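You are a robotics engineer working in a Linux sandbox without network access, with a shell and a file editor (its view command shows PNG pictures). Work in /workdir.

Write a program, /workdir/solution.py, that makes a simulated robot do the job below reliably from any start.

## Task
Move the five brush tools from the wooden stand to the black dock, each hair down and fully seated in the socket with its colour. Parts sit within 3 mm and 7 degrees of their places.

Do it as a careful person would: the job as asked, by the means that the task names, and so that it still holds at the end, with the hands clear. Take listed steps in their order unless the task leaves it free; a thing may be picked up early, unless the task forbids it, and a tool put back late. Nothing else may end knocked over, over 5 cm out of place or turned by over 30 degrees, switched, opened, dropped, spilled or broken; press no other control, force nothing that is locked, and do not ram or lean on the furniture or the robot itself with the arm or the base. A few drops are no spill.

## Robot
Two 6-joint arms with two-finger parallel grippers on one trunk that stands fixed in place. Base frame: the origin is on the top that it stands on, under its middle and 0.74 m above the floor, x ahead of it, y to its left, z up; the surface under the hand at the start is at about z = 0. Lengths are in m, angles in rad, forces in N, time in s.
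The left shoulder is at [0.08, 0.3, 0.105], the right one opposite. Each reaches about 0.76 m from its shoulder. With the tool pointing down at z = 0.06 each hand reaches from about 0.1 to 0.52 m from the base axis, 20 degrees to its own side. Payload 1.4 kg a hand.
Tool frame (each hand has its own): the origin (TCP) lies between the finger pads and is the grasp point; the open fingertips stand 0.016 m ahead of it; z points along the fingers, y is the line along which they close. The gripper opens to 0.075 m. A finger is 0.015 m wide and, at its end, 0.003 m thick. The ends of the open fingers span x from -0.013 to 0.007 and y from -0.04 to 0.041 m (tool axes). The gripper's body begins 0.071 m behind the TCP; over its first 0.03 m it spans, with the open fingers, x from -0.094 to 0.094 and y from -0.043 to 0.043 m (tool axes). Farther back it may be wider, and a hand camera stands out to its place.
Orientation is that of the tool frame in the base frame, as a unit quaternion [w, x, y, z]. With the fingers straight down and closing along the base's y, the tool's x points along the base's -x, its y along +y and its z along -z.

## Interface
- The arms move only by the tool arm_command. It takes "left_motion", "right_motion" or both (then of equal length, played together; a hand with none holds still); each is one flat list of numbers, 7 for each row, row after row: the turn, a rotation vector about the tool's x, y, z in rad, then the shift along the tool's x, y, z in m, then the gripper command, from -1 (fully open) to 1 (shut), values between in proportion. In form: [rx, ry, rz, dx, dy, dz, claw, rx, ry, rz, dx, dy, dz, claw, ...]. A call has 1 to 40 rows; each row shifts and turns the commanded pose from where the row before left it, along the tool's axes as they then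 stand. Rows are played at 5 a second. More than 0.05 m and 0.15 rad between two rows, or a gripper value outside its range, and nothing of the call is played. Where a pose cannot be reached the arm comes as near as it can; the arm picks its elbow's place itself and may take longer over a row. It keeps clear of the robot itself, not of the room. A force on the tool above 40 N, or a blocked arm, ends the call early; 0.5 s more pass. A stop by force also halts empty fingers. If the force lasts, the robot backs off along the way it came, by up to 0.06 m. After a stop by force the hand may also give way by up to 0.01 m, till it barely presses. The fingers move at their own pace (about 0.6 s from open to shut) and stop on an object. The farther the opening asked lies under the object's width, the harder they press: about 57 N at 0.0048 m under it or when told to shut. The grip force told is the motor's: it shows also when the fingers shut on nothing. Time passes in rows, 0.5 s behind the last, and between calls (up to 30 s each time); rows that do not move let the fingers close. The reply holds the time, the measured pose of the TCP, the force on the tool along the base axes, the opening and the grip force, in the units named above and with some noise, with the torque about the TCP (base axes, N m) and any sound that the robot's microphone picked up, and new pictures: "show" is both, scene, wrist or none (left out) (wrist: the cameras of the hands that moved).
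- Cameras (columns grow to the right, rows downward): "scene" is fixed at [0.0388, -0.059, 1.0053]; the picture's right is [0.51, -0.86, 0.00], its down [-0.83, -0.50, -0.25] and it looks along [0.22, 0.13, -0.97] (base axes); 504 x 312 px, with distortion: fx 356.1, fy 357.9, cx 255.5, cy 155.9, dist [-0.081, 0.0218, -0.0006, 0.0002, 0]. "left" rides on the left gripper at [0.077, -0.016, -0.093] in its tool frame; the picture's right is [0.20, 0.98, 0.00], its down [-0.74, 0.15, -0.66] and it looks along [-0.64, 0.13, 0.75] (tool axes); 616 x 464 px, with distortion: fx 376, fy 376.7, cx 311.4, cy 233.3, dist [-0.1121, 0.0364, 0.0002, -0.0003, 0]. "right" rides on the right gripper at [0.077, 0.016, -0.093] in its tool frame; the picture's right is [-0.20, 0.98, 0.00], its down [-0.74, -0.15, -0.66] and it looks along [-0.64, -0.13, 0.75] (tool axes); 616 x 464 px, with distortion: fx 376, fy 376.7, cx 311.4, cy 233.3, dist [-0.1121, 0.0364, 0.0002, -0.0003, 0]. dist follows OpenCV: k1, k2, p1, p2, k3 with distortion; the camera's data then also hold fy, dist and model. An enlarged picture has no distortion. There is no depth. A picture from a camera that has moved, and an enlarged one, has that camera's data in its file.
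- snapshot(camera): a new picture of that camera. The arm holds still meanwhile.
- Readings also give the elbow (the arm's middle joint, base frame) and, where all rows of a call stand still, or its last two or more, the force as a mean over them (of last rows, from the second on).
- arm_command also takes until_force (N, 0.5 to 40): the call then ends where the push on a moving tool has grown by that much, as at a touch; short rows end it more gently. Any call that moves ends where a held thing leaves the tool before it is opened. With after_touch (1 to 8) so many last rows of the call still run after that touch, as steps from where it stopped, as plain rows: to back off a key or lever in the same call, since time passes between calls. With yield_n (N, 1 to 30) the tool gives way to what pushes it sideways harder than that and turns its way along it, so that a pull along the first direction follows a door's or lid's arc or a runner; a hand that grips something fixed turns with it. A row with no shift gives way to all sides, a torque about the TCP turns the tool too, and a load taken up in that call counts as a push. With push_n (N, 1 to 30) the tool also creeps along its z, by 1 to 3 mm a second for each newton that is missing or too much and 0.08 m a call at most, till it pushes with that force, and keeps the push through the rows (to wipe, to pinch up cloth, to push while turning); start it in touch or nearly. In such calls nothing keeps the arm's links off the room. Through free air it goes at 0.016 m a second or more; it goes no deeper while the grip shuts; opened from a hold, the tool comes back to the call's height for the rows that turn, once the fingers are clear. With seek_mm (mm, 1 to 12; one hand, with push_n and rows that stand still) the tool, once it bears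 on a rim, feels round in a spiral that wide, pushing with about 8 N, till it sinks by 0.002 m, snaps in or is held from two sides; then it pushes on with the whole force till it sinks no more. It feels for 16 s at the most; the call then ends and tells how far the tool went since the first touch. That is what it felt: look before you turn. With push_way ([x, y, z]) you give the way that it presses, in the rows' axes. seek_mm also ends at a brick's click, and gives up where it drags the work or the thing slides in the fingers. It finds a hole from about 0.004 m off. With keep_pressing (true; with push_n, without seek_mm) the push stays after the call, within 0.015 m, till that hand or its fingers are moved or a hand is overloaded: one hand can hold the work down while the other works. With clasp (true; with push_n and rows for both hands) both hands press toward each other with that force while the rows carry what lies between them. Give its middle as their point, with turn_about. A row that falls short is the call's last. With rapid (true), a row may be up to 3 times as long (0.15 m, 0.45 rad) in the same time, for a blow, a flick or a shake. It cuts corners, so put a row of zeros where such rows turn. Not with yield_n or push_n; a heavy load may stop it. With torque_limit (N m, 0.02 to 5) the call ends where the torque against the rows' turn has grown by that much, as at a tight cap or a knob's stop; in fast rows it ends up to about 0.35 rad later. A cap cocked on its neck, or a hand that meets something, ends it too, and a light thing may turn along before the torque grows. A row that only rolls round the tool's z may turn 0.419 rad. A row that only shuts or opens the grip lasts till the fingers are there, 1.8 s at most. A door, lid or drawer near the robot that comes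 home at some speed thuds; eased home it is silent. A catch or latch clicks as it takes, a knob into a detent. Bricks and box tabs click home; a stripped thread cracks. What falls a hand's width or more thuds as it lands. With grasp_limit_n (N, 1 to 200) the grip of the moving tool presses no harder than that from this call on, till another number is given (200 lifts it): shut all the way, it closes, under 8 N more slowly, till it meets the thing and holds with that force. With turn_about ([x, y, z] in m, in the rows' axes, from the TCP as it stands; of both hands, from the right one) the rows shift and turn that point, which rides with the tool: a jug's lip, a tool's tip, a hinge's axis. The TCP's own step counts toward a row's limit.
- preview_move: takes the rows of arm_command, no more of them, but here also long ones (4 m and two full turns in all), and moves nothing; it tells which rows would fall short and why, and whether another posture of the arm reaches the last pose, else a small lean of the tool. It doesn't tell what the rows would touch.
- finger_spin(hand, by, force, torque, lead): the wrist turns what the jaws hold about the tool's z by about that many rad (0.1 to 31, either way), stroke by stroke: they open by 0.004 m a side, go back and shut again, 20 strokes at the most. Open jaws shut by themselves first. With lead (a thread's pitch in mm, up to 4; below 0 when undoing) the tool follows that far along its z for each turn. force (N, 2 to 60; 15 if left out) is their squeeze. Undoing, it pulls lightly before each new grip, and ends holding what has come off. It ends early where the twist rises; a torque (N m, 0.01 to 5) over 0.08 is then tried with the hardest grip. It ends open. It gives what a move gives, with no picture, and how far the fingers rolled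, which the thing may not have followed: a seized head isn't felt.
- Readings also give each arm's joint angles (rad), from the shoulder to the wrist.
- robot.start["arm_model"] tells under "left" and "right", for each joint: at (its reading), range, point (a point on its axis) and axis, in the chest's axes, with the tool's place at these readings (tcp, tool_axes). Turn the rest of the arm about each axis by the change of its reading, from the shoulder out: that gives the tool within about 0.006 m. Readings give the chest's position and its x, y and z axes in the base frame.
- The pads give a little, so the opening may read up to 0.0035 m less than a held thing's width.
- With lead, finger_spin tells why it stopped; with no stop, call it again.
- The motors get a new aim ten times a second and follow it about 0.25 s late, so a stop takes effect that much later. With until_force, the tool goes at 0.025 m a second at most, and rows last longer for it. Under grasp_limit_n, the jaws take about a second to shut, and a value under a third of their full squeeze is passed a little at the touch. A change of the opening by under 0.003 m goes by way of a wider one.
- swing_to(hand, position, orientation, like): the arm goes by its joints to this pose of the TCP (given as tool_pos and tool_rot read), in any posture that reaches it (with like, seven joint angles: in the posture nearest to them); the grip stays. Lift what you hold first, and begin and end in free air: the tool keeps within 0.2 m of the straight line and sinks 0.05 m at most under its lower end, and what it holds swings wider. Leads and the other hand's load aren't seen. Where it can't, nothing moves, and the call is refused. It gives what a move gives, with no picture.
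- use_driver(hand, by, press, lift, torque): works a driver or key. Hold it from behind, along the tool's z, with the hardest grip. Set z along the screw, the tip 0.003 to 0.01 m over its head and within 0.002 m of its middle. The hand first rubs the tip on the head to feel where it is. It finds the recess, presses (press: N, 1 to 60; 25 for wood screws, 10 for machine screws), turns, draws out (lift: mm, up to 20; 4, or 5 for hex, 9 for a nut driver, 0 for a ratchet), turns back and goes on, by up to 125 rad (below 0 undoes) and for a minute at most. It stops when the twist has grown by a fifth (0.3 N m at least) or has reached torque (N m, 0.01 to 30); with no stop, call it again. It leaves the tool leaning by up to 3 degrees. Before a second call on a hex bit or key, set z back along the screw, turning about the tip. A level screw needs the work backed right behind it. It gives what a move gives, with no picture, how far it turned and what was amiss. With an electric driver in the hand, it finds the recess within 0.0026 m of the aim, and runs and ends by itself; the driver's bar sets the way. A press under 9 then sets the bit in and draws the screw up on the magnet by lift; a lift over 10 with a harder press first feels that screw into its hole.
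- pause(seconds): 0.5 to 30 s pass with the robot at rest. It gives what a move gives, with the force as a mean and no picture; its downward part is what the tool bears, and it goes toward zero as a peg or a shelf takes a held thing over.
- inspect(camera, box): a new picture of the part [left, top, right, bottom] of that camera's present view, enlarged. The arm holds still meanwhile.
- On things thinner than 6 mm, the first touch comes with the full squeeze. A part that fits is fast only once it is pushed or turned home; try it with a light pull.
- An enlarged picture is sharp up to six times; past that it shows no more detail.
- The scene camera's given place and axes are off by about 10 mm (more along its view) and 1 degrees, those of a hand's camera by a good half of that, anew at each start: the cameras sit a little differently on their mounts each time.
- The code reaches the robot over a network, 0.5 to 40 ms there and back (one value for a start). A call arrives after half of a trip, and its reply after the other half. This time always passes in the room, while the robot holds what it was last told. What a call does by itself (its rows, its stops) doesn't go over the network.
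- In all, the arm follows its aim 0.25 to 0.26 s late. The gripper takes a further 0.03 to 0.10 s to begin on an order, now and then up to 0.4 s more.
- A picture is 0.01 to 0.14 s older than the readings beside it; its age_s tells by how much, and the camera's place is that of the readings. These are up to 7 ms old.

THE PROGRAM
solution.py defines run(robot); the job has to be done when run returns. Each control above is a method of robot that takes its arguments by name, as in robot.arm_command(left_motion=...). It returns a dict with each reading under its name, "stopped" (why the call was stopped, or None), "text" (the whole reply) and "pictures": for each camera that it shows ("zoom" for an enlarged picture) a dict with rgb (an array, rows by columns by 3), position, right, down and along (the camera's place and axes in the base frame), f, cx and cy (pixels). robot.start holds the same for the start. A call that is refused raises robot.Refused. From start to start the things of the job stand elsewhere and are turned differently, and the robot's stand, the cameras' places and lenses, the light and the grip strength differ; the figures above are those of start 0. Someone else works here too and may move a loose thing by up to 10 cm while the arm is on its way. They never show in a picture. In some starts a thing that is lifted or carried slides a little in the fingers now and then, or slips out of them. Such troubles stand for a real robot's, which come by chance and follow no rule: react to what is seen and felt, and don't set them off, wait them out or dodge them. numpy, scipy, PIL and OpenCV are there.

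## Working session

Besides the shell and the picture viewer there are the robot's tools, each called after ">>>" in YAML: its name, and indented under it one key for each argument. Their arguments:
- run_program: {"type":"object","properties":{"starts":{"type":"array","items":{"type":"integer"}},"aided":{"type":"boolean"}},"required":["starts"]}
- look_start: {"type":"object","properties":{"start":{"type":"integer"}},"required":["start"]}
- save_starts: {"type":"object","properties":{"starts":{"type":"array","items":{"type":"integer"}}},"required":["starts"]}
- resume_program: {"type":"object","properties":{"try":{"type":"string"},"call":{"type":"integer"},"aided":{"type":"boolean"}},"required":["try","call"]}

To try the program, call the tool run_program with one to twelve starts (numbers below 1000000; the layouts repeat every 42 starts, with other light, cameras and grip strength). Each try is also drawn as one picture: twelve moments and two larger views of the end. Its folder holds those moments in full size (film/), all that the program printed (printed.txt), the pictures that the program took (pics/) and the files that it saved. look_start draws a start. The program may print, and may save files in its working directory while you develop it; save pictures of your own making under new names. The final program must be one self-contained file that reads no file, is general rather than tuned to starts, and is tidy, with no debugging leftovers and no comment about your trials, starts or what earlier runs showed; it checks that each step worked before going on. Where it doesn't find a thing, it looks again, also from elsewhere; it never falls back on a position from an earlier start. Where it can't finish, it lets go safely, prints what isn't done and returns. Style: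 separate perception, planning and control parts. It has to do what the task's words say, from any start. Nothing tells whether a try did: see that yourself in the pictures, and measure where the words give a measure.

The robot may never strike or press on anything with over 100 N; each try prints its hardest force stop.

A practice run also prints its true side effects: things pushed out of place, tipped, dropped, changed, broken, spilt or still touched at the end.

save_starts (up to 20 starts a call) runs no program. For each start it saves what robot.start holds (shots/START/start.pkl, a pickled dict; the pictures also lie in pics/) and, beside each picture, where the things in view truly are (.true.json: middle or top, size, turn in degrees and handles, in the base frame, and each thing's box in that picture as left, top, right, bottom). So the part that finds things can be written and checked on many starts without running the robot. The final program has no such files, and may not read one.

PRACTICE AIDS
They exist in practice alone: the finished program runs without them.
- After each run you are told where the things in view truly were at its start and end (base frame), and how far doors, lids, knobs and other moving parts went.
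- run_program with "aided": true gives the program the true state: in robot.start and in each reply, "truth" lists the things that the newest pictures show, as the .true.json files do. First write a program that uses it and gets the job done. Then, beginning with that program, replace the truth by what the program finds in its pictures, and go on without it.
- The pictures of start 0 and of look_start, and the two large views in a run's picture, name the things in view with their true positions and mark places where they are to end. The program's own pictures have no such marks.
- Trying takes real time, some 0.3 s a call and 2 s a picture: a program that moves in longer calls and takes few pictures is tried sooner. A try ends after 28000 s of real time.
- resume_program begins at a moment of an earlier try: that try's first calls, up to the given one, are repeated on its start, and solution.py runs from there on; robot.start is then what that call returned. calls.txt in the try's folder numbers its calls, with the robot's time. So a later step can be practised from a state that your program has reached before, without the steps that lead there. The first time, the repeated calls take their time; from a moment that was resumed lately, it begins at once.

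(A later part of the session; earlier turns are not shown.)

```bash
cd /workdir; cat src/c_vision.py src/d_finding.py
```

```text
# ---------------------------------------------------------------- perception: pictures and fitting

def ramp(value, zero, one):
    return np.clip((value - zero) / (one - zero), 0, 1)


def surface_maps(rgb):
    """For each kind of surface, how much each pixel looks like it, from 0 to 1."""
    hue, sat, val = cv2.split(cv2.cvtColor(rgb, cv2.COLOR_RGB2HSV))

    def within(middle, width, fade):
        return ramp(np.abs((hue - middle + 180) % 360 - 180), width + fade, width)

    level = np.clip(np.percentile(val, 80) / 0.7, 0.7, 1.25)
    lit, bluish = ramp(val, 0.09, 0.15), within(210, 30, 20)
    white = ramp(sat + 0.2 * bluish, 0.38, 0.28) * ramp(val / level, 0.38, 0.5)
    dark = ramp(val / level, 0.45, 0.33) * ramp(sat * val, 0.12, 0.07)
    wood = within(30, 9, 5) * ramp(sat, 0.26, 0.36) * ramp(sat, 0.85, 0.72) * ramp(val, 0.12, 0.2)
    vivid = [within(0, 11, 6) * ramp(sat, 0.42, 0.55) * lit,
             within(51, 11, 4) * ramp(sat + ramp(hue, 42, 50) * 0.2, 0.55, 0.68) * lit,
             within(120, 35, 20) * ramp(sat, 0.22, 0.34) * lit,
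             within(228, 12, 6) * ramp(sat + ramp(hue, 215, 224) * 0.1, 0.42, 0.54) * lit]
    paint = np.max([*vivid, 0.5 * white], axis=0)
    return dict(zip(SURFACES, np.float32([*vivid, white, paint, wood, 1 - wood, dark, np.full_like(val, 0.5)])))


def sampled(image, pixels):
    """Values of the image at a two-dimensional array of pixels; zero outside it."""
    return cv2.remap(image, pixels.astype(np.float32), None, cv2.INTER_LINEAR)


class Picture:
    """A picture with its lens, the pose of its camera and what its pixels look like."""

    def __init__(self, data, pose=None):
        self.rgb = cv2.GaussianBlur(np.float32(data["rgb"]) / 255, (0, 0), 0.8)
        self.size = np.array(self.rgb.shape[1::-1])
        self.focal = np.array([data["f"], data.get("fy", data["f"])])
        self.centre = np.array([data["cx"], data["cy"]])
        self.dist = data.get("dist", np.zeros(5))
        if pose is None:
            axes = np.array([data["right"], data["down"], data["along"]]).T
            pose = frame(Rotation.from_matrix(axes).as_matrix(), data["position"])
        self.pose = pose
        self.maps = surface_maps(self.rgb)
        self.hidden = np.zeros(self.rgb.shape[:2], np.uint8)

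    @property
    def eye(self):
        return self.pose[:3, 3]

    def bending(self, flat):
        square = (flat ** 2).sum(axis=-1, keepdims=True)
        return 1 + self.dist[0] * square + self.dist[1] * square ** 2

    def project(self, points):
        seen = moved(inverse(self.pose), points)
        flat = np.clip(seen[..., :2] / np.maximum(seen[..., 2:], 1e-3), -3, 3)
        return np.where(seen[..., 2:] > 0.01, self.centre + self.focal * flat * self.bending(flat), -1e4)

    def rays(self, pixels):
        """Unit vectors from the eye through the pixels."""
        flat = bent = (pixels - self.centre) / self.focal
        for _ in range(5):
            flat = bent / self.bending(flat)
        rays = np.c_[flat, np.ones(len(flat))] @ self.pose[:3, :3].T
        return rays / np.linalg.norm(rays, axis=1, keepdims=True)

    def frames(self, pixels, border):
        return ((pixels > border) & (pixels < self.size - 1 - border)).all(axis=-1)

    def shows(self, pixels):
        """Which pixels lie in the picture and are not behind the hand's own fingers."""
        column, row = np.moveaxis(np.clip(pixels, 0, self.size - 1).astype(int), -1, 0)
        return self.frames(pixels, 4) & (self.hidden[row, column] == 0)

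    def hide(self, points):
        hull = cv2.convexHull(np.int32(self.project(points)))
        cv2.fillConvexPoly(self.hidden, hull, 1)
        cv2.polylines(self.hidden, [hull], True, 1, 7)

    def unhidden(self):
        """The picture for looking at what lies between the fingers."""
        picture = copy.copy(self)
        picture.hidden = np.zeros_like(self.hidden)
        return picture

    def endings(self, surface, blur):
        """For each pixel, a vector of about unit length at most along which the surface ends there.

        Any surface ends wherever the colour changes from one row to the next.
        """
        if surface == "any":
            change = np.linalg.norm(np.gradient(cv2.blur(self.rgb, (3, 1)), axis=0), axis=2)
            slopes = np.dstack([0 * change, change / (cv2.dilate(change, np.ones((11, 1))) + 0.025) / 2])
        else:
            slopes = -np.dstack(np.gradient(self.maps[surface])[::-1])
        slopes[self.hidden > 0] = 0
        return cv2.GaussianBlur(slopes, (0, 0), blur) * math.sqrt(2 * math.pi * (1 + blur ** 2))

    def likeness_at(self, surface, points, others=()):
        """How much those of the points that are in view look like the surface."""
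        pixels = self.project(points)
        clear = self.shows(pixels)
        for box in others:
            clear &= box.entry(self.eye, points) > 0.975
        return sampled(self.maps[surface], pixels[None, clear]).mean() if clear.any() else 0.0


# A thing's pose as a picture shows it, with the share and the number of its edge points that agree.
Fit = namedtuple("Fit", "pose share count")
# Points along edges: in space, in the picture, the way out of the surface there, and what each counts.
Edges = namedtuple("Edges", "points pixels normals surfaces weights")


def even_steps(picture, start, end):
    """Shares of a line's length that lie a few pixels apart in the picture, and that length in pixels."""
    near, far = np.linalg.norm([start - picture.eye, end - picture.eye], axis=1)
    angle = math.acos(np.clip((start - picture.eye) @ (end - picture.eye) / (near * far), -1, 1 - 1e-12))
    count = max(2, int(angle * picture.focal[0] / 5))
    sines = np.sin(angle * np.arange(1, count + 1) / (count + 1))
    return near * sines / (near * sines + far * sines[::-1]), angle * picture.focal[0]


def expected_edges(picture, shape, others, border=None):
    """Those edges of a placed shape that the picture should show, or with border, nearly show."""
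    rows = []
    for start, end, outward, surface in shape.edges(picture.eye):
        shares, length = even_steps(picture, start, end)
        weight = 1.0 if surface == "any" else min(1.0, length / 30) * max(1.0, length / 100)
        rows += [(*(start + share * (end - start)), *(end - start), *outward, SURFACES.index(surface), weight / len(shares))
                 for share in shares]
    rows = np.array(rows).reshape(-1, 11)
    pixels = picture.project(rows[:, :3])
    rows = rows[picture.shows(pixels) if border is None else picture.frames(pixels, -border)]
    for box in shape.boxes + list(others):
        entry = box.entry(picture.eye, rows[:, :3] + 0.001 * rows[:, 6:9])
        alike = rows[:, 9] == SURFACES.index(box.surface) if box.surface else False
        rows = rows[(entry > 0.975) & ~(alike & np.isfinite(entry))]
    points, along, outward = rows[:, :3], rows[:, 3:6], rows[:, 6:9]
    pixels = picture.project(points)
    tangents = picture.project(points + 0.01 * along) - pixels
    normals = tangents[:, ::-1] * (1, -1) / (np.linalg.norm(tangents, axis=1, keepdims=True) + 1e-12)
    normals *= np.sign(((picture.project(points + 0.001 * outward) - pixels) * normals).sum(axis=1))[:, None]
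    return Edges(points, pixels, normals, rows[:, 9].astype(int), rows[:, 10])


def find_edges(picture, edges, reach):
    """How far along each normal the surface really ends, and whether an end was found at all."""
    _, pixels, normals, surfaces, _ = edges
    steps = np.arange(-reach - 4, reach + 4.01, 0.5)
    track = pixels[:, None] + steps[:, None] * normals[:, None]
    colour, like = sampled(picture.rgb, track), np.zeros(track.shape[:2], np.float32)
    for surface in set(surfaces):
        like[surfaces == surface] = sampled(picture.maps[SURFACES[surface]], track[surfaces == surface])
    like = cv2.blur(like, (4, 1))
    change = np.zeros_like(like)
    change[:, 1:-1] = np.linalg.norm(colour[:, 2:] - colour[:, :-2], axis=2)
    peak = (change[:, 8:-8] >= change[:, 7:-9]) & (change[:, 8:-8] >= change[:, 9:-7])
    inside, outside = like[:, 3:-13], like[:, 14:-2]
    score = peak * inside * (1 - 0.85 * outside) * ramp(change[:, 8:-8], 0.008, 0.06)
    score *= picture.shows(track[:, 8:-8]) * np.exp(-0.7 * (steps[8:-8] / reach) ** 2)
    best, index = score.argmax(axis=1) + 8, np.arange(len(score))[:, None]
    window = best[:, None] + np.arange(-3, 4)
    weights = change[index, window] ** 3 + 1e-12
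    return (weights * steps[window]).sum(axis=1) / weights.sum(axis=1), score.max(axis=1) > 0.12


def covariance_of(*spreads):
    return np.diag(np.square(spreads))


def fit_pose(picture, shape, guess, doubt, reaches, pivot=None, others=(), start=None):
    """Moves a shape from the guess, or from start, until its edges lie on those of the picture.

    doubt is the covariance of the guess: turns about the pivot's axes, then shifts along them.
    """
    pivot = guess if pivot is None else pivot
    local, stiffness = inverse(pivot) @ guess, np.linalg.inv(doubt)
    step = np.zeros(6) if start is None else offset(pivot, start @ inverse(local))
    for reach in reaches:
        now = nudged(pivot, step)
        edges = expected_edges(picture, shape.placed(now @ local), others)
        if len(edges.points) < 12:
            return Fit(guess, 0.0, 0)
        distances, found = find_edges(picture, edges, reach)
        trials = [moved(nudged(pivot, step + 1e-5 * unit) @ inverse(now), edges.points) for unit in np.eye(6)]
        slopes = ((picture.project(np.array(trials)) - edges.pixels) * edges.normals).sum(axis=2).T / 1e-5
        change = np.zeros(6)
        for width in np.geomspace(reach, max(0.7, reach / 5), 5):
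            weights = found * edges.weights / (1 + ((distances - slopes @ change) / width) ** 2) ** 2 / (0.7 * width)
            change = np.linalg.solve(slopes.T @ (weights[:, None] * slopes) + stiffness,
                                     slopes.T @ (weights * distances) - stiffness @ step)
        step += change
    agree = found & (np.abs(distances - slopes @ change) < 1.5)
    return Fit(nudged(pivot, step) @ local, np.average(agree, weights=edges.weights), int(agree.sum()))


def search_pose(picture, shape, guess, doubt, blur, pivot, others=()):
    """Narrows a swarm of poses around the guess down to that at which the shape's edges show best."""
    edges = expected_edges(picture, shape.placed(guess), others, border=10 * blur)
    thinning = 1 + len(edges.points) // 250
    points, _, normals, surfaces, weights = (column[::thinning] for column in edges)
    points, pulls = moved(inverse(pivot), points), normals * weights[:, None] * thinning
    random, spread = np.random.default_rng(0), np.linalg.cholesky(doubt)
    swarm = random.normal(size=(6000, 6))
    for share, survivors in ((1.0, 200), (0.6, 60), (0.35, 20), (0.25, 10), (0.2, 5)):
        steps = swarm @ spread.T
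        places = points @ Rotation.from_rotvec(steps[:, :3]).as_matrix().transpose(0, 2, 1) + steps[:, None, 3:]
        pixels = picture.project(moved(pivot, places))
        scores = -0.1 * (swarm ** 2).sum(axis=1)
        for surface in set(surfaces):
            own = surfaces == surface
            scores += np.einsum("nmi,mi->n", sampled(picture.endings(SURFACES[surface], blur * share), pixels[:, own]),
                                pulls[own])
        best = swarm[np.argsort(-scores)[:survivors]]
        swarm = np.vstack([best, np.repeat(best, 1800 // survivors, axis=0) + random.normal(size=(1800, 6)) * 0.2 * share])
    return nudged(pivot, spread @ best[0]) @ inverse(pivot) @ guess


def search_table(picture, shape, yaws, step=0.003):
    """The upright pose at the fixtures' height, anywhere before the robot, that the picture shows best."""
    border = round(0.17 / step)
    xs, ys = np.arange(-0.05, 0.67, step), np.arange(-0.62, 0.62, step)
    planes = {}
    for point, surface in shape.spots:
        if (surface, point[2]) not in planes:
            places = np.stack(np.meshgrid(xs, ys, TOP + point[2], indexing="ij"), axis=-1)[:, :, 0]
            planes[surface, point[2]] = sampled(picture.maps[surface], picture.project(places))
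    best = (0.0, np.eye(4))
    for yaw in yaws:
        found, rot = {}, rotation([0, 0, yaw])
        for point, surface in shape.spots:
            row, column = border + np.rint(rot @ point / step)[:2].astype(int)
            found.setdefault(surface, []).append(
                planes[surface, point[2]][row:row + len(xs) - 2 * border, column:column + len(ys) - 2 * border])
        scores = np.prod([sum(values) / len(values) for values in found.values()], axis=0)
        row, column = np.unravel_index(scores.argmax(), scores.shape)
        if scores.max() > best[0]:
            best = scores.max(), upright((xs[border + row], ys[border + column], TOP), yaw)
    return best
# ---------------------------------------------------------------- perception: finding things

# How far things may be off from where they are expected: turns, then shifts.
MOUNTED = covariance_of(0.015, 0.015, 0.015, 0.005, 0.005, 0.009)
SEATED = covariance_of(0.005, 0.005, 0.15, 0.001, 0.001, 0.0005)
ABOUT_SEATED = covariance_of(0.03, 0.03, 0.15, 0.004, 0.004, 0.003)
ASKEW = covariance_of(0.05, 0.05, 0.05, 0.001, 0.001, 0.006)
HELD = covariance_of(0.008, 0.09, 0.008, 0.004, 0.0006, 0.004)
SPOTTED = covariance_of(0.06, 0.06, 0.06, 0.008, 0.008, 0.025)


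def locate_mount(data, mount, opening):
    """Where a hand's camera really sits on its gripper, told by the fingers in its picture."""
    picture = Picture(data, mount)
    fingers = fingers_shape(opening, picture.eye)
    start = search_pose(picture, fingers, np.eye(4), MOUNTED, 10, mount)
    fit = fit_pose(picture, fingers, np.eye(4), MOUNTED, (6, 4, 3, 3), mount, start=start)
    return fit._replace(pose=inverse(fit.pose) @ mount)


def hand_picture(data, tool, mount, opening):
    picture = Picture(data, tool @ mount)
    for side in (-1, 1):
        picture.hide(moved(tool, finger_corners(side, opening)))
    return picture


def is_sure(fit, share):
    return fit.share >= share and fit.count >= 15


def locate_fixture(picture, shape, guess, others, doubt=None, pivot=None):
    """A fixture near the guess. Where its edges do not simply fall into place, they are searched for.

    Without a doubt given, the guess is one from this picture, which tells least about the distance.
    """
    if doubt is None:
        doubt, pivot = SPOTTED, frame(Rotation.align_vectors([guess[:3, 3] - picture.eye], [(0, 0, 1)])[0].as_matrix(), guess[:3, 3])
    fit = fit_pose(picture, shape, guess, doubt, (14, 10, 7, 5, 3, 3), pivot, others)
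    for widening, blur in ((1, 14), (0.3, 7), (3, 20), (0.3, 9)):
        if fit.share < 0.85:
            start = search_pose(picture, shape, guess if widening >= 1 else fit.pose, doubt * widening, blur, pivot, others)
            fit = max(fit, fit_pose(picture, shape, guess, doubt, (7, 5, 3, 3), pivot, others, start), key=lambda fit: fit.share)
    return fit


def locate_block(picture, colour, guess, others, doubt):
    """A brush that sits in a hole or socket."""
    return fit_pose(picture, block_shape(colour), guess, doubt, (12, 8, 5, 3), others=others)


def locate_held(picture, colour, tool, guess, others):
    """The pose of a brush between the pads, which let it slide and turn only in their own plane."""
    shape = held_shape(colour, moved(inverse(guess), picture.eye))
    return search_pose(picture.unhidden(), shape, guess, HELD, 4, tool, others)


def read_labels(picture, dock, others):
    """The colours of the dock's sockets in their order, or None if they cannot be told."""
    spots = np.array([(x, y, 0) for x in (-0.012, 0, 0.012) for y in (-0.0215, 0.0215)])
    scores = np.array([[picture.likeness_at(colour, moved(dock, socket + spots), others) for colour in COLOURS]
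                       for socket in OPENINGS["dock"]])
    rows, columns = linear_sum_assignment(-scores)
    return [COLOURS[column] for column in columns] if scores[rows, columns].min() > 0.3 else None


def read_blocks(picture, fixture, pose, colours, doubt, others):
    """Which of these brushes sit in the openings of a fixture: {colour: (index, yaw)}."""
    places = [pose @ frame(place=opening) for opening in OPENINGS[fixture]]
    spots = np.array([point for point, _ in unknown_block_shape().spots])
    scores = np.array([[picture.likeness_at(colour, moved(place, spots), others) for colour in colours] for place in places])
    filled = [(index, colours[column]) for index, column in zip(*linear_sum_assignment(-scores))
              if scores[index, column] > 0.25]
    found = {}
    for index, colour in filled:
        around = [unknown_block_shape().boxes[0].placed(places[other]) for other, _ in filled if other != index]
        yaws = np.radians(np.arange(0, 180, 20)) if fixture == "stand" else [0.0]
        fits = [locate_block(picture, colour, places[index] @ upright((0, 0, 0), yaw), around + others, doubt) for yaw in yaws]
        fit = locate_block(picture, colour, max(fits, key=lambda fit: fit.share).pose, around + others, doubt)
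        if fit.share > 0.5 and fit.count >= 8:
            found[colour] = int(index), yaw_of(inverse(pose) @ fit.pose) if fixture == "stand" else 0.0
    return found


def read_fixture(picture, fixture, bare, pose, colours, others):
    """The fixture of this bare shape near the pose, and the brushes in it: each helps to place the other."""
    for doubt in (ABOUT_SEATED, ABOUT_SEATED, SEATED):
        blocks, shape = read_blocks(picture, fixture, pose, colours, doubt, others), bare
        for colour, (index, yaw) in blocks.items():
            shape += block_shape(colour).placed(upright(OPENINGS[fixture][index], yaw))
        fit = locate_fixture(picture, shape, pose, others)
        pose = fit.pose
    return fit, blocks
```

```bash
cd /workdir; cat src/d_lost.py src/e_world.py src/f_planning.py src/f_rescue.py
```

```text
# ---------------------------------------------------------------- perception: finding a loose brush

class Patch:
    """A patch of one colour in a picture, and how well brushes at given poses would explain it."""

    def __init__(self, picture, colour, mask, others):
        self.picture, self.boxes = picture, head_shape(colour).boxes
        left, top, width, height = cv2.boundingRect(np.uint8(mask))
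        middle, side = np.array([left + width / 2, top + height / 2]), 0.75 * max(width, height)
        pixels = middle + side * np.array(list(itertools.product(np.linspace(-1, 1, 22), repeat=2)))
        pixels = pixels[picture.shows(pixels)]
        self.ray = picture.rays(np.argwhere(mask).mean(axis=0)[None, ::-1])[0]
        self.points = picture.eye + picture.rays(pixels)
        self.filled = sampled(np.float32(mask), pixels[None])[0]
        self.depths = np.min([box.entry(picture.eye, self.points) for box in others], axis=0)

    def scores(self, rots, middles):
        """The overlap of each brush's head with the patch, plus a little if a shaft shows where it should."""
        eye = self.picture.eye
        eyes, points = ((places - middles[:, None]) @ rots + BLOCK_MIDDLE for places in (eye, self.points))
        covered = np.minimum(*(box.entry(eyes, points) for box in self.boxes)) < self.depths
        overlap = covered @ self.filled / np.maximum(covered, self.filled).sum(axis=1)
        shaft = middles[:, None] - np.linspace(0.034, 0.066, 6)[:, None] * rots[:, None, :, 2]
        across = np.cross(rots[:, :, 2], middles - eye)[:, None]
        across *= SHAFT / np.linalg.norm(across, axis=2, keepdims=True)
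        on, left, right = (sampled(self.picture.rgb, self.picture.project(shaft + side * across)) for side in (0, -1, 1))
        contrast = np.minimum(np.linalg.norm(on - left, axis=2), np.linalg.norm(on - right, axis=2))
        return overlap + 0.15 * ramp(contrast, 0.03, 0.15).mean(axis=1)

    def best_pose(self, rots, heights, spread):
        """Narrows down brushes that are turned so, with their blocks at these heights on the patch's ray."""
        random = np.random.default_rng(0)
        middles = self.picture.eye + np.outer((heights - self.picture.eye[2]) / self.ray[2], self.ray)
        for share in (1.0, 0.7, 0.5, 0.3, 0.15):
            best = np.argsort(-self.scores(rots, middles))[:round(40 * share)].repeat(round(15 / share))
            steps = random.normal(size=(len(best), 6)) * spread * share
            rots, middles = Rotation.from_rotvec(steps[:, :3]).as_matrix() @ rots[best], middles[best] + steps[:, 3:]
        scores = self.scores(rots, middles)
        rot, middle = rots[scores.argmax()], middles[scores.argmax()]
        return scores.max(), frame(rot, middle - rot @ BLOCK_MIDDLE)

    def brush(self):
        """The score and pose of the best brush: flat on the table, flat on a fixture or, less likely, leaning."""
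        turns = [(quarter, math.pi / 2, yaw) for quarter in (0, math.pi / 2) for yaw in np.radians(np.arange(0, 360, 4))]
        flat = Rotation.from_euler("zyz", turns).as_matrix()
        heights = np.abs(flat[:, 2, :2]) @ BLOCK[:2] / 2
        options = [self.best_pose(flat, level + heights, (0, 0, 0.1, 0.004, 0.004, 0.0005)) for level in (0, TOP)]
        score, pose = self.best_pose(Rotation.random(2000, 0).as_matrix(), np.linspace(0.02, 0.13, 2000),
                                     (0.15, 0.15, 0.15, 0.004, 0.004, 0.008))
        return max(*options, (score - 0.08, pose), key=lambda option: option[0])


def spot_loose(picture, colour, labels, others):
    """The poses of what looks like a brush of this colour, best first. Labels are boxes to pass over."""
    passed = picture.unhidden()
    for box in labels:
        passed.hide(box.corners())
    mask = np.uint8((picture.maps[colour] > 0.5) & (picture.hidden == 0) & (passed.hidden == 0))
    count, patches, stats, middles = cv2.connectedComponentsWithStats(cv2.morphologyEx(mask, cv2.MORPH_OPEN, np.ones((3, 3))))
    found = []
    for index, ray in list(enumerate(picture.rays(middles)))[1:]:
        distance = (picture.eye[2] - BLOCK[1] / 2) / max(1e-3, -ray[2])
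        size = math.sqrt(stats[index, cv2.CC_STAT_AREA]) * distance / picture.focal[0]
        if distance < 0.6 and 0.022 < size < 0.11:
            found.append(Patch(picture, colour, patches == index, others).brush())
    return [pose for score, pose in sorted(found, key=lambda option: -option[0]) if score > 0.9]


def is_alike(one, other):
    """Whether two poses of a brush agree, but for a half turn about its shaft."""
    return any(np.less(gap(one, other @ upright((0, 0, 0), turn)), (0.02, 0.4)).all() for turn in (0, math.pi))


def locate_loose(picture, colour, guess, others):
    """A loose brush close to the camera. One that lies flat has little room to be tilted."""
    tilt = 0.02 if abs(guess[2, 2]) < 0.02 else 0.12
    doubt = covariance_of(tilt, tilt, 0.1, 0.006, 0.006, 0.004)
    return locate_fixture(picture, head_shape(colour), guess, others, doubt, frame(place=moved(guess, BLOCK_MIDDLE)))
# ---------------------------------------------------------------- perception: what is known of the world

Seat = namedtuple("Seat", "fixture index yaw")


class World:
    """Where the stand, the dock and the brushes are.

    A Kalman filter over all sightings estimates the two fixtures' places (x, y, yaw) together with
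    the errors of the arms' readings.
    """

    PARTS = {"left": slice(0, 12), "right": slice(12, 24), "stand": slice(24, 27), "dock": slice(27, 30)}
    ARM_SPREAD = [0.012, 0.015, 0.015, 0.05, 0.03, 0.04, 0.006, 0.012, 0.002, 0.012, 0.003, 0.004]
    PLACE_SPREAD = [0.03, 0.03, 0.1]
    PLAY = covariance_of(0.007, 0.007, 0.007, 0.0016, 0.0016, 0.0016)  # what the arms' errors leave unexplained
    CREEP = covariance_of(0.0005, 0.0005, 0.003)  # how far the loose stand may shift between two sightings
    SURPRISE = 25

    def __init__(self, kinematics):
        self.kinematics = kinematics
        self.covariance = covariance_of(*self.ARM_SPREAD * 2, *self.PLACE_SPREAD * 2)
        self.state = np.zeros(len(self.covariance))
        self.labels = ["paint"] * len(COLOURS)
        self.seats = {}
        self.last_seen = {}  # places of brushes that are in no seat
        self.found = set()

    def pose(self, fixture, state=None):
        x, y, yaw = (self.state if state is None else state)[self.PARTS[fixture]]
        return upright((x, y, TOP), yaw)

    def seat_pose(self, seat):
        return self.pose(seat.fixture) @ upright(OPENINGS[seat.fixture][seat.index], seat.yaw)

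    def goal(self, colour):
        return Seat("dock", self.labels.index(colour), 0.0)

    def is_home(self, colour):
        return colour in self.seats and self.seats[colour][:2] == self.goal(colour)[:2]

    def colours_in(self, fixture):
        return [colour for colour, seat in self.seats.items() if seat.fixture == fixture]

    def shape(self, fixture, without=None):
        """The fixture with the brushes in it, in its own frame."""
        shape = stand_shape() if fixture == "stand" else dock_shape(self.labels)
        for colour, seat in self.seats.items():
            if seat.fixture == fixture and colour != without:
                shape += block_shape(colour).placed(upright(OPENINGS[fixture][seat.index], seat.yaw))
        for opening in OPENINGS[fixture] if fixture == "stand" and fixture not in self.found else ():
            shape += unknown_block_shape().placed(frame(place=opening))
        return shape

    def boxes(self, fixture, without=None):
        """What of a fixture and its brushes may hide other things."""
        boxes = self.shape(fixture, without).boxes if fixture in self.found else []
        return [box.placed(self.pose(fixture)) for box in boxes]

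    def robot_boxes(self):
        """The robot's pole, and its arms' feet and shoulders."""
        boxes = [Box(None, (0.1, 0.1, 1.2), (0, 0, 0))]
        for x, y, _ in (kinematics.base for kinematics in self.kinematics.values()):
            boxes += [Box(None, (0.1, 0.1, 0.4), (x, y, 0)), Box(None, (0.095, 0.235, 0.11), (x, y, 0))]
        return boxes

    def solids(self):
        """The fixtures as if they were solid, and the brushes in them."""
        boxes = [Box(None, (*size, TOP), (0, 0, -TOP / 2), pose=self.pose(fixture))
                 for fixture, size in (("stand", STAND), ("dock", DOCK))]
        return boxes + [self.room_of(seat) for seat in self.seats.values()]

    def room_of(self, seat):
        """What a brush takes up above its seat."""
        return Box(None, (*BLOCK[:2], KNOB_TOP), (0, 0, KNOB_TOP / 2), pose=self.seat_pose(seat))

    def label_boxes(self, colour):
        socket = self.seat_pose(self.goal(colour))
        return [Box(None, (*LABEL, DOCK_PLATE), (0, side * (DOCK[1] - LABEL[1]) / 2, -DOCK_PLATE / 2), pose=socket)
                for side in (-1, 1)]

    def put(self, fixture, pose):
        """Forgets where the fixture was and takes it to be near this pose."""
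        part = self.PARTS[fixture]
        self.found.add(fixture)
        self.state[part] = pose[0, 3], pose[1, 3], yaw_of(pose)
        self.covariance[part, :] = self.covariance[:, part] = 0
        self.covariance[part, part] = covariance_of(*self.PLACE_SPREAD)

    def tool_from(self, side, joints, fixture, state):
        """The pose of a tool in a fixture's frame."""
        return inverse(self.pose(fixture, state)) @ self.kinematics[side].true_pose(joints, state[self.PARTS[side]])

    def slopes(self, *sighting):
        tool = self.tool_from(*sighting, self.state)
        trials = self.state + 1e-5 * np.eye(len(self.state))
        return np.array([offset(tool, self.tool_from(*sighting, trial)) for trial in trials]).T / 1e-5

    def doubt(self, *sighting):
        """The covariance, in tool axes, of where an arm at its joint readings should see a fixture."""
        slopes = self.slopes(*sighting)
        return slopes @ self.covariance @ slopes.T + self.PLAY

    def take_in(self, side, joints, fixture, seen):
        """Learns from the fixture's pose as seen in tool axes. Returns the tool's pose that this tells."""
        sighting, loose = (side, joints, fixture), self.PARTS["stand"]
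        error = offset(self.tool_from(*sighting, self.state), inverse(seen))
        if fixture == "stand" and error @ np.linalg.solve(self.doubt(*sighting), error) > self.SURPRISE:
            self.put("stand", self.kinematics[side].true_pose(joints) @ seen)
            error = offset(self.tool_from(*sighting, self.state), inverse(seen))
        slopes = self.slopes(*sighting)
        gain = self.covariance @ slopes.T @ np.linalg.inv(self.doubt(*sighting))
        self.state += gain @ error
        self.covariance -= gain @ slopes @ self.covariance
        self.covariance[loose, loose] += self.CREEP
        for arm, kinematics in self.kinematics.items():
            kinematics.calibrate(self.state[self.PARTS[arm]].copy())
        return self.pose(fixture) @ inverse(seen)
# ---------------------------------------------------------------- planning: which hand moves which brush

GRIP_HEIGHT = 0.022
GRIP_ROOM = 0.006
TILTS = np.radians(np.arange(10, 61, 5))
HOVER = BRUSH_DROP + 0.012
ENTRY = TENON[2] + 0.005
HIDDEN_COST = 0.6

Move = namedtuple("Move", "colour side grip target")


def grip_pose(quarter, tilt):
    """The tool in a brush's frame. Even quarters close across the block's short side."""
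    return hand_pose((0, 0, GRIP_HEIGHT), quarter * math.pi / 2, tilt)


def tilt_of(grip):
    """How far a grip leans; above zero the hand's camera goes down toward the hair."""
    return math.atan2(-grip[2, 0], -grip[2, 2])


def can_seat(grip):
    """Whether a grip is on the block and lets the hand's camera see the whole brush."""
    return grip[2, 3] > 0 and -0.2 < tilt_of(grip) < 1.25


def grip_across(grip):
    return int(abs(grip[0, 1]) > abs(grip[1, 1]))


def grip_width(across):
    return BLOCK[1 - across]


def centred(load):
    """A brush's pose in tool axes once the pads have squared it up between them."""
    normal = load[:3, np.abs(load[1, :2]).argmax()]
    load = turned(load, np.cross(normal * np.sign(normal[1]), (0, 1, 0)), np.zeros(3))
    return shifted(load, (0, -load[1, 3], 0))


def over_seat(kinematics, seat_pose, grip, height, margin=0.02, most_lean=0.2):
    """The tool's pose for a brush at some height over a seat, or None if that is out of reach.

    The brush may lean about the place where it passes the opening: a little, and more once its tenon is out.
    """
    pivot = seat_pose[:3, 3] + (0, 0, max(height - BRUSH_DROP, -0.004))
    most = np.interp(height, (ENTRY, ENTRY + 0.03), (0.05, most_lean))
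    return kinematics.within_reach(raised(seat_pose, height) @ grip, pivot, margin, most)


class Planner:
    """Finds the cheapest moves that bring all seated brushes home.

    A brush that no single grip can bring to its socket is set down on the way, in a free hole or
    socket, and gripped anew there by either hand.
    """

    def __init__(self, world, mounts, barred):
        self.world, self.mounts, self.barred = world, mounts, barred
        self.colours = list(world.seats)
        self.grips = list(itertools.product(mounts, range(4), TILTS))
        self.hands = {(side, across): hand_spheres(mounts[side], grip_width(across) + 2 * GRIP_ROOM)
                      for side in mounts for across in (0, 1)}
        self.goals = [world.goal(colour) for colour in self.colours]
        self.seats = list(world.seats.values()) + [Seat("dock", index, 0.0) for index in range(5)]
        self.seats += [Seat("stand", index, yaw) for index in range(5) for yaw in np.radians(np.arange(0, 180, 15))]
        self.taken = list(world.seats.values()) + self.goals
        self.blocks = [world.room_of(seat) for seat in self.taken]
        self.fixed = [box.placed(world.pose(name))
                      for name, shape in (("stand", stand_shape()), ("dock", dock_shape(COLOURS))) for box in shape.boxes]
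        self.fixed += [TABLE, *world.robot_boxes()]
        table = np.array([[self.stance(seat, side, grip_pose(quarter, tilt)) for side, quarter, tilt in self.grips]
                          for seat in self.seats])
        self.costs, self.hindered, self.hidden = table[..., 0], table[..., 1].astype(int), table[..., 2].astype(int)
        self.known = {}

    def stance(self, seat, side, grip, least_margin=0.05):
        """What a grip at a seat costs, and as bits which taken seats would be in the hand's way and in its view."""
        kinematics, pose, across = self.world.kinematics[side], self.world.seat_pose(seat), grip_across(grip)
        margin = min(kinematics.margin(raised(pose, height) @ grip) for height in (ENTRY, 0))
        if margin < least_margin or over_seat(kinematics, pose, grip, HOVER, least_margin, 0.1) is None:
            return np.inf, 0, 0
        middles, radii = self.hands[side, across]
        middles = moved(pose @ grip, middles)
        if any((box.distance(middles) < radii).any() for box in self.fixed):
            return np.inf, 0, 0
        hindered = sum(1 << bit for bit, (other, box) in enumerate(zip(self.taken, self.blocks))
                       if other[:2] == seat[:2] or (box.distance(middles) < radii).any())
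        sight = np.linspace(middles[0], moved(pose, grip[:3, 3]), 8)
        hidden = sum(1 << bit for bit, box in enumerate(self.blocks) if box.distance(sight).min() < 0)
        tilt = tilt_of(grip)
        cost = 0.7 * max(0.0, tilt - 0.4) ** 2 + 0.1 * abs(tilt - 0.35) + 2.0 * max(0.0, 0.16 - margin)
        return cost + 0.5 * self.barred.count((seat[:2], side, across)), hindered, hidden

    def refuge(self, colour, side, grip, least_margin):
        """The cost of the best free seat for a brush that is held with this grip, and that seat or None."""
        options, present = [(np.inf, None)], (1 << len(self.colours)) - 1
        for seat, turn in itertools.product(self.seats[len(self.colours):], (0, math.pi)) if can_seat(grip) else ():
            seat = seat._replace(yaw=seat.yaw + turn)
            cost, hindered, hidden = self.stance(seat, side, grip, least_margin)
            if not hindered & present:
                detour = (seat[:2] != self.world.goal(colour)[:2]) + 0.3 * (seat.fixture == "dock")
                options.append((cost + detour + HIDDEN_COST * bool(hidden & present), seat))
        return min(options, key=lambda option: option[0])

    def route(self, brush, done):
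        """Cost and first move of one brush's way home, when the brushes in done are home already."""
        count = len(self.colours)
        present = sum(1 << (other + count * (other in done)) for other in range(count) if other != brush)
        costs = np.where(self.hindered & present, np.inf, self.costs + HIDDEN_COST * (self.hidden & present > 0))
        costs = costs.reshape(len(self.seats), -1, 2, 2, len(TILTS))
        halves, costs = costs.argmin(axis=2), costs.min(axis=2)
        both = (costs[:, None] + costs[None]).reshape(len(self.seats), len(self.seats), -1)
        steps = 1 + both.min(axis=2)
        goal = count + self.goals[brush].index
        rest = np.where(np.arange(len(self.seats)) == goal, 0.0, np.inf)
        for _ in range(2):
            rest[count:] = np.minimum(rest, (steps + rest).min(axis=1))[count:]
        target = (steps[brush] + rest).argmin()
        arm, across, tilt = np.unravel_index(both[brush, target].argmin(), costs.shape[1:])
        quarter, last = (2 * halves[seat, arm, across, tilt] + across for seat in (brush, target))
        seat = self.seats[target]
        move = Move(self.colours[brush], self.grips[arm * 4 * len(TILTS)][0], grip_pose(quarter, TILTS[tilt]),
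                    seat._replace(yaw=wrapped(seat.yaw + (last - quarter) * math.pi / 2)))
        return steps[brush, target] + rest[target], move

    def best(self, done):
        """Cost and first move of the best order for the rest. Leaving a brush out costs much."""
        if done not in self.known:
            options = [(20.0 * (len(self.colours) - len(done)), None)]
            for brush in set(range(len(self.colours))) - done:
                cost, move = self.route(brush, done)
                if cost < np.inf:
                    options.append((cost + self.best(done | {brush})[0], move))
            self.known[done] = min(options, key=lambda option: option[0])
        return self.known[done]

    def next_move(self):
        return self.best(frozenset(index for index, colour in enumerate(self.colours) if self.world.is_home(colour)))[1]
# ---------------------------------------------------------------- planning: brushes that lie about

APPROACH = 0.08
FERRULE = np.array([0, 0, -0.031])
SPINE = np.linspace((0, 0, -BRUSH_DROP), (0, 0, KNOB_TOP), 12)
DETOUR_COST = 2.5
CLEAR_TO = 0.36  # the table is free of other things than the fixtures up to this x

# A way to take hold of a loose brush: the tool in the brush's frame, and the width between the pads.
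Hold = namedtuple("Hold", "kind grip width cost")


def loose_holds():
    """Holds on the block, which may be shallow or a little out of square, and on the ferrule from any side."""
    for heading, tilt in itertools.product(np.radians(np.arange(0, 360, 15)), np.radians(np.arange(-130, 131, 10))):
        askew = abs(wrapped(heading, math.pi / 2))
        if askew < 0.3:
            width = np.abs([math.sin(heading), math.cos(heading)]) @ BLOCK[:2]
            for kind, back, cost in (("deep", 0.009, 0.0), ("shallow", 0.017, 0.6)):
                yield Hold(kind, backed(hand_pose(BLOCK_MIDDLE, heading, tilt), back), width, cost + 2 * askew)
        if abs(math.cos(tilt)) < 0.6:
            grip = backed(hand_pose(FERRULE, heading, tilt), 0.008)
            finger = moved(grip, np.linspace(*finger_corners(1, SHAFT)[:2], 12))
            if all(box.distance(finger).min() > 0.005 for box in head_shape("any").boxes):
                yield Hold("ferrule", grip, SHAFT, 0.7)


def lying_poses(slope):
    """A brush that rests on the table with its middle over the origin, on each of its sides and turned all ways."""
    for quarter, yaw in itertools.product(range(4), np.radians(np.arange(0, 360, 30))):
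        rot = Rotation.from_euler("zyz", (quarter * math.pi / 2, math.pi / 2 - slope, yaw)).as_matrix()
        x, y, _ = -rot @ SPINE.mean(axis=0)
        yield frame(rot, (x, y, max(BLOCK[quarter % 2] / 2, SHAFT / 2 + BRUSH_DROP * math.sin(slope))))


class Rescue:
    """Plans how a loose brush gets into a seat: at once, or after it is laid down where it is easier to take."""

    def __init__(self, planner, colour):
        self.planner, self.world, self.colour = planner, planner.world, colour
        self.solids, self.robot = self.world.solids(), self.world.robot_boxes()
        self.holds = list(itertools.product(planner.mounts, loose_holds()))
        self.seating = [(side, hold) for side, hold in self.holds if hold.cost < 0.01 and can_seat(hold.grip)]
        self.hands, self.refuges = {}, {}

    def access(self, side, brush, hold):
        """What it costs to bring the open hand around a brush and away again."""
        kinematics, tool = self.world.kinematics[side], brush @ hold.grip
        if tool[2, 2] > -0.5 or tool[1, 3] * np.sign(kinematics.base[1]) < -0.2:
            return np.inf
        way = [backed(tool, share * APPROACH) for share in (0, 0.5, 1)]
        margin = min(kinematics.margin(pose) for pose in way)
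        if margin < 0.04:
            return np.inf
        if (side, hold.width) not in self.hands:
            self.hands[side, hold.width] = hand_spheres(self.planner.mounts[side], hold.width + 2 * GRIP_ROOM)
        middles, radii = self.hands[side, hold.width]
        middles = np.array([moved(pose, middles) for pose in way])
        room = min((box.distance(middles) - radii).min() for box in self.solids)
        if room < -0.005 or any((box.distance(middles) < radii + 0.002).any() for box in (TABLE, *self.robot)):
            return np.inf
        beyond = (middles[..., 0] + radii - 0.35 * middles[..., 2]).max() - max(CLEAR_TO, brush[0, 3])
        cost = 2.0 * max(0.0, 0.16 - margin) + 2.0 * ramp(room, 0.012, -0.005) ** 2 + 30 * max(0.0, beyond)
        return cost + hold.cost + (1 + tool[2, 2]) + self.planner.barred.count((self.colour, side, hold.kind))

    def direct(self, brush):
        """Cost, side and hold of the best way to take a brush and seat it with that same hold."""
        options = [(np.inf, None, None)]
        for index, (side, hold) in enumerate(self.seating):
            cost = self.access(side, brush, hold)
            if cost < np.inf:
                if index not in self.refuges:
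                    self.refuges[index] = self.planner.refuge(self.colour, side, hold.grip, 0.06)[0]
                options.append((cost + self.refuges[index], side, hold))
        return min(options, key=lambda option: option[0])

    def take(self, brush):
        """The side and the hold to take a loose brush with; both are None if no hand can get at it."""
        options = [(DETOUR_COST + self.access(side, brush, hold), side, hold) for side, hold in self.holds]
        return min([self.direct(brush), *options], key=lambda option: option[0])[1:]

    def is_clear(self, brush):
        return all(box.distance(moved(brush, SPINE)).min() > 0.04 for box in self.solids + self.robot)

    def clearing(self, side, hold):
        """The pose in which to lay a held brush on the open table so that it is best taken again, or None."""
        places = list(itertools.product(np.linspace(0.1, 0.3, 6), np.linspace(-0.4, 0.36, 20)))
        for slope in (0.0, 0.4, 0.8):
            lying = [shifted(brush, (x, y, 0)) for brush in lying_poses(slope) for x, y in places]
            costs = [(self.access(side, brush, hold), brush) for brush in lying]
            options = [(cost + min(10.0, self.direct(brush)[0]), brush) for cost, brush in costs
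                       if cost < np.inf and self.is_clear(brush)]
            if options:
                return min(options, key=lambda option: option[0])[1]
        return None

    def way_out(self, brush, hold):
        """The shift along its own shaft that draws a brush out of a hole or out from under a fixture."""
        way = brush[:3, 2] * (-1 if hold.kind == "ferrule" else 1)
        way[2] = max(way[2], 0.02)
        for distance in np.arange(0, 0.085, 0.01):
            if all(box.distance(moved(brush, SPINE) + distance * way).min() > 0 for box in self.solids[:2]):
                break
        return distance * way
```

```bash
cd /workdir; cat src/g_paths.py src/h_arm.py
```

```text
# ---------------------------------------------------------------- planning: ways through the air

CLEAR_HEIGHT = TOP + KNOB_TOP + 0.022
FINGERTIPS = np.array([0, 0, 0.016])


def straight(start, end, step=0.02, turn=0.08):
    """Poses along the straight way from start to end, without start."""
    distance, angle = gap(start, end)
    count = max(1, math.ceil(distance / step), math.ceil(angle / turn))
    change = offset(start, end)
    return [nudged(start, change * (index + 1) / count) for index in range(count)]


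def by_joints(kinematics, start, end):
    """Poses from start to end with all joints turning evenly, close enough together to be rows."""
    one, other = kinematics.solve(start), kinematics.solve(end)
    for count in itertools.count(1):
        poses = [start, *(kinematics.pose_at(one + (other - one) * index / count) for index in range(1, count)), end]
        if all(np.less(gap(*pair), (0.04, 0.13)).all() for pair in zip(poses, poses[1:])):
            return poses[1:]


def air_way(kinematics, start, end, tip, middles, radii):
    """Tool poses that take the tip up, straight across and down, with the spheres passing over all things.

    The tip and the spheres' middles are points in tool axes.
    """
    ends = [moved(pose, tip) for pose in (start, end)]
    joints = [kinematics.joints_for(pose) for pose in (start, end)]
    count = max(1, math.ceil(np.linalg.norm(ends[1] - ends[0]) / 0.036), math.ceil(gap(start, end)[1] / 0.12))
    way = []
    for share in np.linspace(0, 1, count + 1):
        point = ends[0] + share * (ends[1] - ends[0])
        between = kinematics.true_pose(joints[0] + share * (joints[1] - joints[0]))
        rot = rotation([0, 0, kinematics.bearing(point) - kinematics.bearing(moved(between, tip))]) @ between[:3, :3]
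        for _ in range(3):
            point[2] = max(point[2], CLEAR_HEIGHT)
            pose = kinematics.within_reach(frame(rot, point - rot @ tip), point, 0.03, 1.0)
            if pose is None:
                pose = between
                break
            sag = CLEAR_HEIGHT - 0.008 - (moved(pose, middles)[:, 2] - radii).min()
            if sag < 0.002:
                break
            point[2] += sag
        way.append(pose)
    return way + [end]


def before_seat(kinematics, seat_pose, grip, height, neighbours=()):
    """A pose above a seat and, if reach and neighbours allow, so far back that the hand's camera has it in view."""
    tool = seat_pose @ grip
    height = max(height, CLEAR_HEIGHT + 0.005 - moved(tool, LEFT_MOUNT[:3, 3])[2])
    for distance in (0.055, 0.04, 0.025, 0.01):
        spot = shifted(seat_pose, -distance * heading_of(tool))
        pose = over_seat(kinematics, spot, grip, height)
        if pose is not None and all(box.distance(raised(spot, 0.03)[:3, 3]) > 0.02 for box in neighbours):
            return pose
    return over_seat(kinematics, seat_pose, grip, height)


def park_pose(kinematics):
    """A pose beside the arm's own base, clear of the work."""
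    bearing = 0.75 * np.sign(kinematics.base[1])
    x, y = kinematics.base[:2] + 0.19 * np.array([math.cos(bearing), math.sin(bearing)])
    return hand_pose((x, y, 0.25), bearing, 0.45)


def viewpoints(kinematics, view, points, tip, others):
    """Tool poses from which the hand's camera sees the points well: the best, then the best from other sides.

    view is a picture of that camera in tool axes; others are boxes that may hide the points.
    """
    middle, room = points.mean(axis=0), 0.17
    low, high = kinematics.low + room, kinematics.high - room
    yaw = kinematics.zero[0] + kinematics.signs[0] * kinematics.bearing(middle)
    low[:5] = yaw - 1.0, low[1], 1.0, high[3] - 0.5, kinematics.zero[4] - 0.65
    high[[0, 1, 4]] = yaw + 1.0, 0.5, kinematics.zero[4] + 0.65
    joints = np.random.default_rng(0).uniform(low, high, (120000, 6))
    poses = kinematics.true_pose(joints)
    tips, cameras, wrists = poses @ np.r_[tip, 1], poses @ view.pose, poses @ np.r_[kinematics.wrist_in_tool, 1]
    yaws = kinematics.signs[0] * (joints[:, 0] - kinematics.zero[0])
    ahead = (wrists[:, 0] - kinematics.base[0]) * np.cos(yaws) + (wrists[:, 1] - kinematics.base[1]) * np.sin(yaws)
    usable = (np.minimum(tips[:, 2], cameras[:, 2, 3]) > CLEAR_HEIGHT + 0.025) & (cameras[:, 2, 2] < -0.4)
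    usable &= (ahead > 0.08) & (kinematics.wrist_room(*wrists[:, :2].T) > 0.04)
    for x, y in (tips[:, :2].T, cameras[:, :2, 3].T):
        usable &= (0.08 < x) & (x < np.clip(middle[0] + 0.03, 0.28, CLEAR_TO)) & (np.hypot(x, y) > 0.15)
    poses, eyes = poses[usable][:30000], cameras[usable][:30000, None, :3, 3]
    free = cv2.distanceTransform(np.pad(1 - view.hidden[1:-1, 1:-1], 1), cv2.DIST_L2, 3)
    framed = ramp(sampled(free, view.project((points - poses[:, None, :3, 3]) @ poses[:, :3, :3])), 0, 40)
    for box in others:
        framed *= box.entry(eyes, points) > 1
    rays = points - eyes
    lengths = np.linalg.norm(rays, axis=2)
    scores = (framed * ramp(-rays[..., 2] / lengths, -0.2, 0.85) * ramp(lengths, 1.6, 0.28)).mean(axis=1)
    while scores.any():
        pose = poses[scores.argmax()]
        yield pose
        scores[(poses[:, :3, :3] * pose[:3, :3]).sum(axis=(1, 2)) > 1 + 2 * math.cos(0.9)] = 0


def half_table(kinematics):
    """Points all over the part of the table that lies before an arm, at the fixtures' height."""
    side = np.sign(kinematics.base[1])
    return np.array([(x, side * y, TOP) for x in np.linspace(0.12, 0.46, 8) for y in np.linspace(-0.08, 0.42, 11)])


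def fixture_points(fixture, pose):
    length, width = STAND if fixture == "stand" else DOCK
    return moved(pose, [(x * length, y * width, 0.015) for x in np.linspace(-0.5, 0.5, 5) for y in (-0.5, 0, 0.5)])


def looks_around(place, half):
    """The points of a square around a place, once with each choice of viewpoint."""
    steps = np.linspace(-half, half, 4)
    points = np.array([(place[0] + x, place[1] + y, place[2]) for x in steps for y in steps])
    return [(points, choice) for choice in range(3)]


def looks_over_table(place):
    """Looks that cover the table, beginning at a place and going outward."""
    middles = sorted(itertools.product((0.17, 0.42), (-0.36, -0.12, 0.12, 0.36), (0.02,)),
                     key=lambda middle: math.dist(middle, place))
    wide = [look for middle in middles for look in looks_around(middle, 0.11)]
    return looks_around((*place[:2], 0.02), 0.06) + sorted(wide, key=lambda look: look[1])
# ---------------------------------------------------------------- control: one arm

class Setback(Exception):
    """A step did not work out, so the world has to be looked at and planned for anew."""


class Slip(Setback):
    """A brush has left the fingers at some place."""

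    def __init__(self, colour, place):
        super().__init__(f"the {colour} brush has slipped out of the fingers")
        self.colour, self.place = colour, place


class Arm:
    """Moves one arm. Its methods take and give true poses, as far as the cameras have told them."""

    def __init__(self, robot, side):
        self.robot, self.side, self.reply = robot, side, robot.start
        self.kinematics = Kinematics(robot.start["arm_model"][side], np.array(robot.start["chest position"]))
        self.mount, self.mount_share = MOUNTS[side], 0.0
        self.command, self.claw = self.read_pose, -1.0
        self.correction = np.eye(4)
        self.colour = self.load = None  # the brush in the hand, and its pose in tool axes
        self.span = 0.0  # the opening with which it was taken
        self.parked = False

    def reading(self, name):
        return self.reply[f"{self.side}_{name}"]

    @property
    def read_pose(self):
        w, x, y, z = self.reading("tool_rot")
        return frame(Rotation.from_quat([x, y, z, w]).as_matrix(), self.reading("tool_pos"))

    @property
    def joints(self):
        return self.kinematics.solve(self.read_pose)

    @property
    def pose(self):
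        return self.correction @ self.kinematics.true_pose(self.joints)

    @property
    def opening(self):
        return self.reading("opening")

    @property
    def tip(self):
        """The point of the hand or its brush that reaches farthest down, in tool axes."""
        return FINGERTIPS if self.load is None else moved(self.load, (0, 0, -BRUSH_DROP))

    def spheres(self):
        """Middles (tool axes) and radii of spheres that cover the hand and the head of its brush."""
        middles, radii = hand_spheres(self.mount, max(self.opening, FULL_OPENING * (1 - self.claw) / 2))
        if self.load is None:
            return middles, radii
        return np.vstack([middles, moved(self.load, BLOCK_MIDDLE)]), np.append(radii, 0.03)

    def aim(self, pose):
        """The command that brings the tool to a true pose."""
        pose = None if pose is None else inverse(self.correction) @ pose
        if pose is None or self.kinematics.margin(pose) < -0.01:
            raise Setback("a pose is out of reach")
        return self.kinematics.pose_at(self.kinematics.joints_for(pose))

    def play(self, commands, **options):
        """Plays the commands as rows. Returns why the arm stopped early, or None."""
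        self.parked, stopped = False, None
        while commands and not stopped:
            rows = []
            for command in commands[:40]:
                rows += [*map(float, offset(self.command, command)), self.claw]
                self.command = command
            try:
                self.reply = self.robot.arm_command(**{f"{self.side}_motion": rows}, **options)
                commands, stopped = commands[40:], self.reply["stopped"]
                if not stopped and np.greater(gap(self.command, self.read_pose), (0.025, 0.15)).any():
                    stopped = "the arm cannot go that way"
            except self.robot.Refused as refusal:
                stopped = str(refusal)
        if stopped:
            self.command = self.read_pose
        if self.load is not None and self.opening < 0.75 * self.span:
            slip = Slip(self.colour, self.pose[:3, 3])
            self.let_go(self.span)
            raise slip
        return stopped

    def follow(self, poses, **options):
        commands = [self.command]
        for pose in poses:
            commands += by_joints(self.kinematics, commands[-1], self.aim(pose))
        stopped = self.play(commands[1:], **options)
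        if stopped:
            raise Setback(stopped)

    def travel(self, pose):
        """Goes to the pose over the tops of all things."""
        start, self.correction = self.pose, np.eye(4)
        self.aim(pose)
        self.follow(air_way(self.kinematics, start, pose, self.tip, *self.spheres()))
        if np.greater(gap(self.command, self.read_pose), (0.008, 0.05)).any():
            self.command = self.read_pose

    def rise(self, height):
        """Goes straight up until the brush in the hand, or one that it might hold, is so high over the fixtures."""
        brush = frame(place=self.pose[:3, 3] - (0, 0, GRIP_HEIGHT)) if self.load is None else self.pose @ self.load
        grip, now = inverse(brush) @ self.pose, brush[2, 3] - TOP
        if now < height - 0.002:
            heights = np.linspace(now, height, 3 + int((height - now) / 0.015))[1:]
            poses = (over_seat(self.kinematics, raised(brush, -now), grip, step, 0.0) for step in heights)
            self.follow(itertools.takewhile(lambda pose: pose is not None, poses))

    def settle(self, pose, point=(0, 0, 0), tolerance=0.0007):
        """Works off what friction leaves between the tool and the pose, judged at a point in tool axes."""
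        aim = self.aim(pose)
        for _ in range(5):
            miss = (moved(self.pose, point) - moved(pose, point)) * (1, 1, 0.5)
            if np.linalg.norm(miss) < tolerance and gap(self.pose, pose)[1] < 0.015:
                return
            if self.play(straight(self.command, nudged(self.command, 0.7 * offset(self.read_pose, aim)))):
                return

    def set_opening(self, opening):
        """Sets the opening for the moves to come."""
        self.claw = float(np.clip(1 - 2 * opening / FULL_OPENING, -1, 1))

    def work_fingers(self, opening):
        self.set_opening(opening)
        self.play([self.command] * 3)

    def take_hold(self, colour, brush, width):
        """Shuts the fingers on a brush that is so wide between them."""
        self.work_fingers(0)
        if abs(self.opening - width + 0.001) > 0.003:
            self.work_fingers(max(width, self.opening) + 2 * GRIP_ROOM)
            raise Setback(f"the {colour} brush is not in the fingers")
        load = inverse(self.pose) @ brush
        self.colour, self.load, self.span = colour, centred(load) if width > SHAFT else load, self.opening

    def let_go(self, opening):
        """Stops pressing on whatever the hand touches and opens the fingers."""
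        self.colour = self.load = None
        self.play([self.read_pose])
        self.work_fingers(opening)

    def park(self):
        if not self.parked:
            self.travel(park_pose(self.kinematics))
            self.parked = True

    def view(self):
        """A picture in tool axes that tells what the fingers and their brush hide."""
        view = hand_picture(self.robot.start["pictures"][self.side], np.eye(4), self.mount, self.opening)
        for box in () if self.load is None else brush_shape(self.colour).placed(self.load).boxes:
            view.hide(box.corners())
        return view

    def picture(self):
        data = self.robot.snapshot(camera=self.side)["pictures"][self.side]
        if self.opening > FULL_OPENING - 0.002 and self.mount_share < 0.93:
            fit = locate_mount(data, MOUNTS[self.side], self.opening)
            if fit.share > self.mount_share:
                self.mount, self.mount_share = fit.pose, fit.share
        return hand_picture(data, self.pose, self.mount, self.opening)
```

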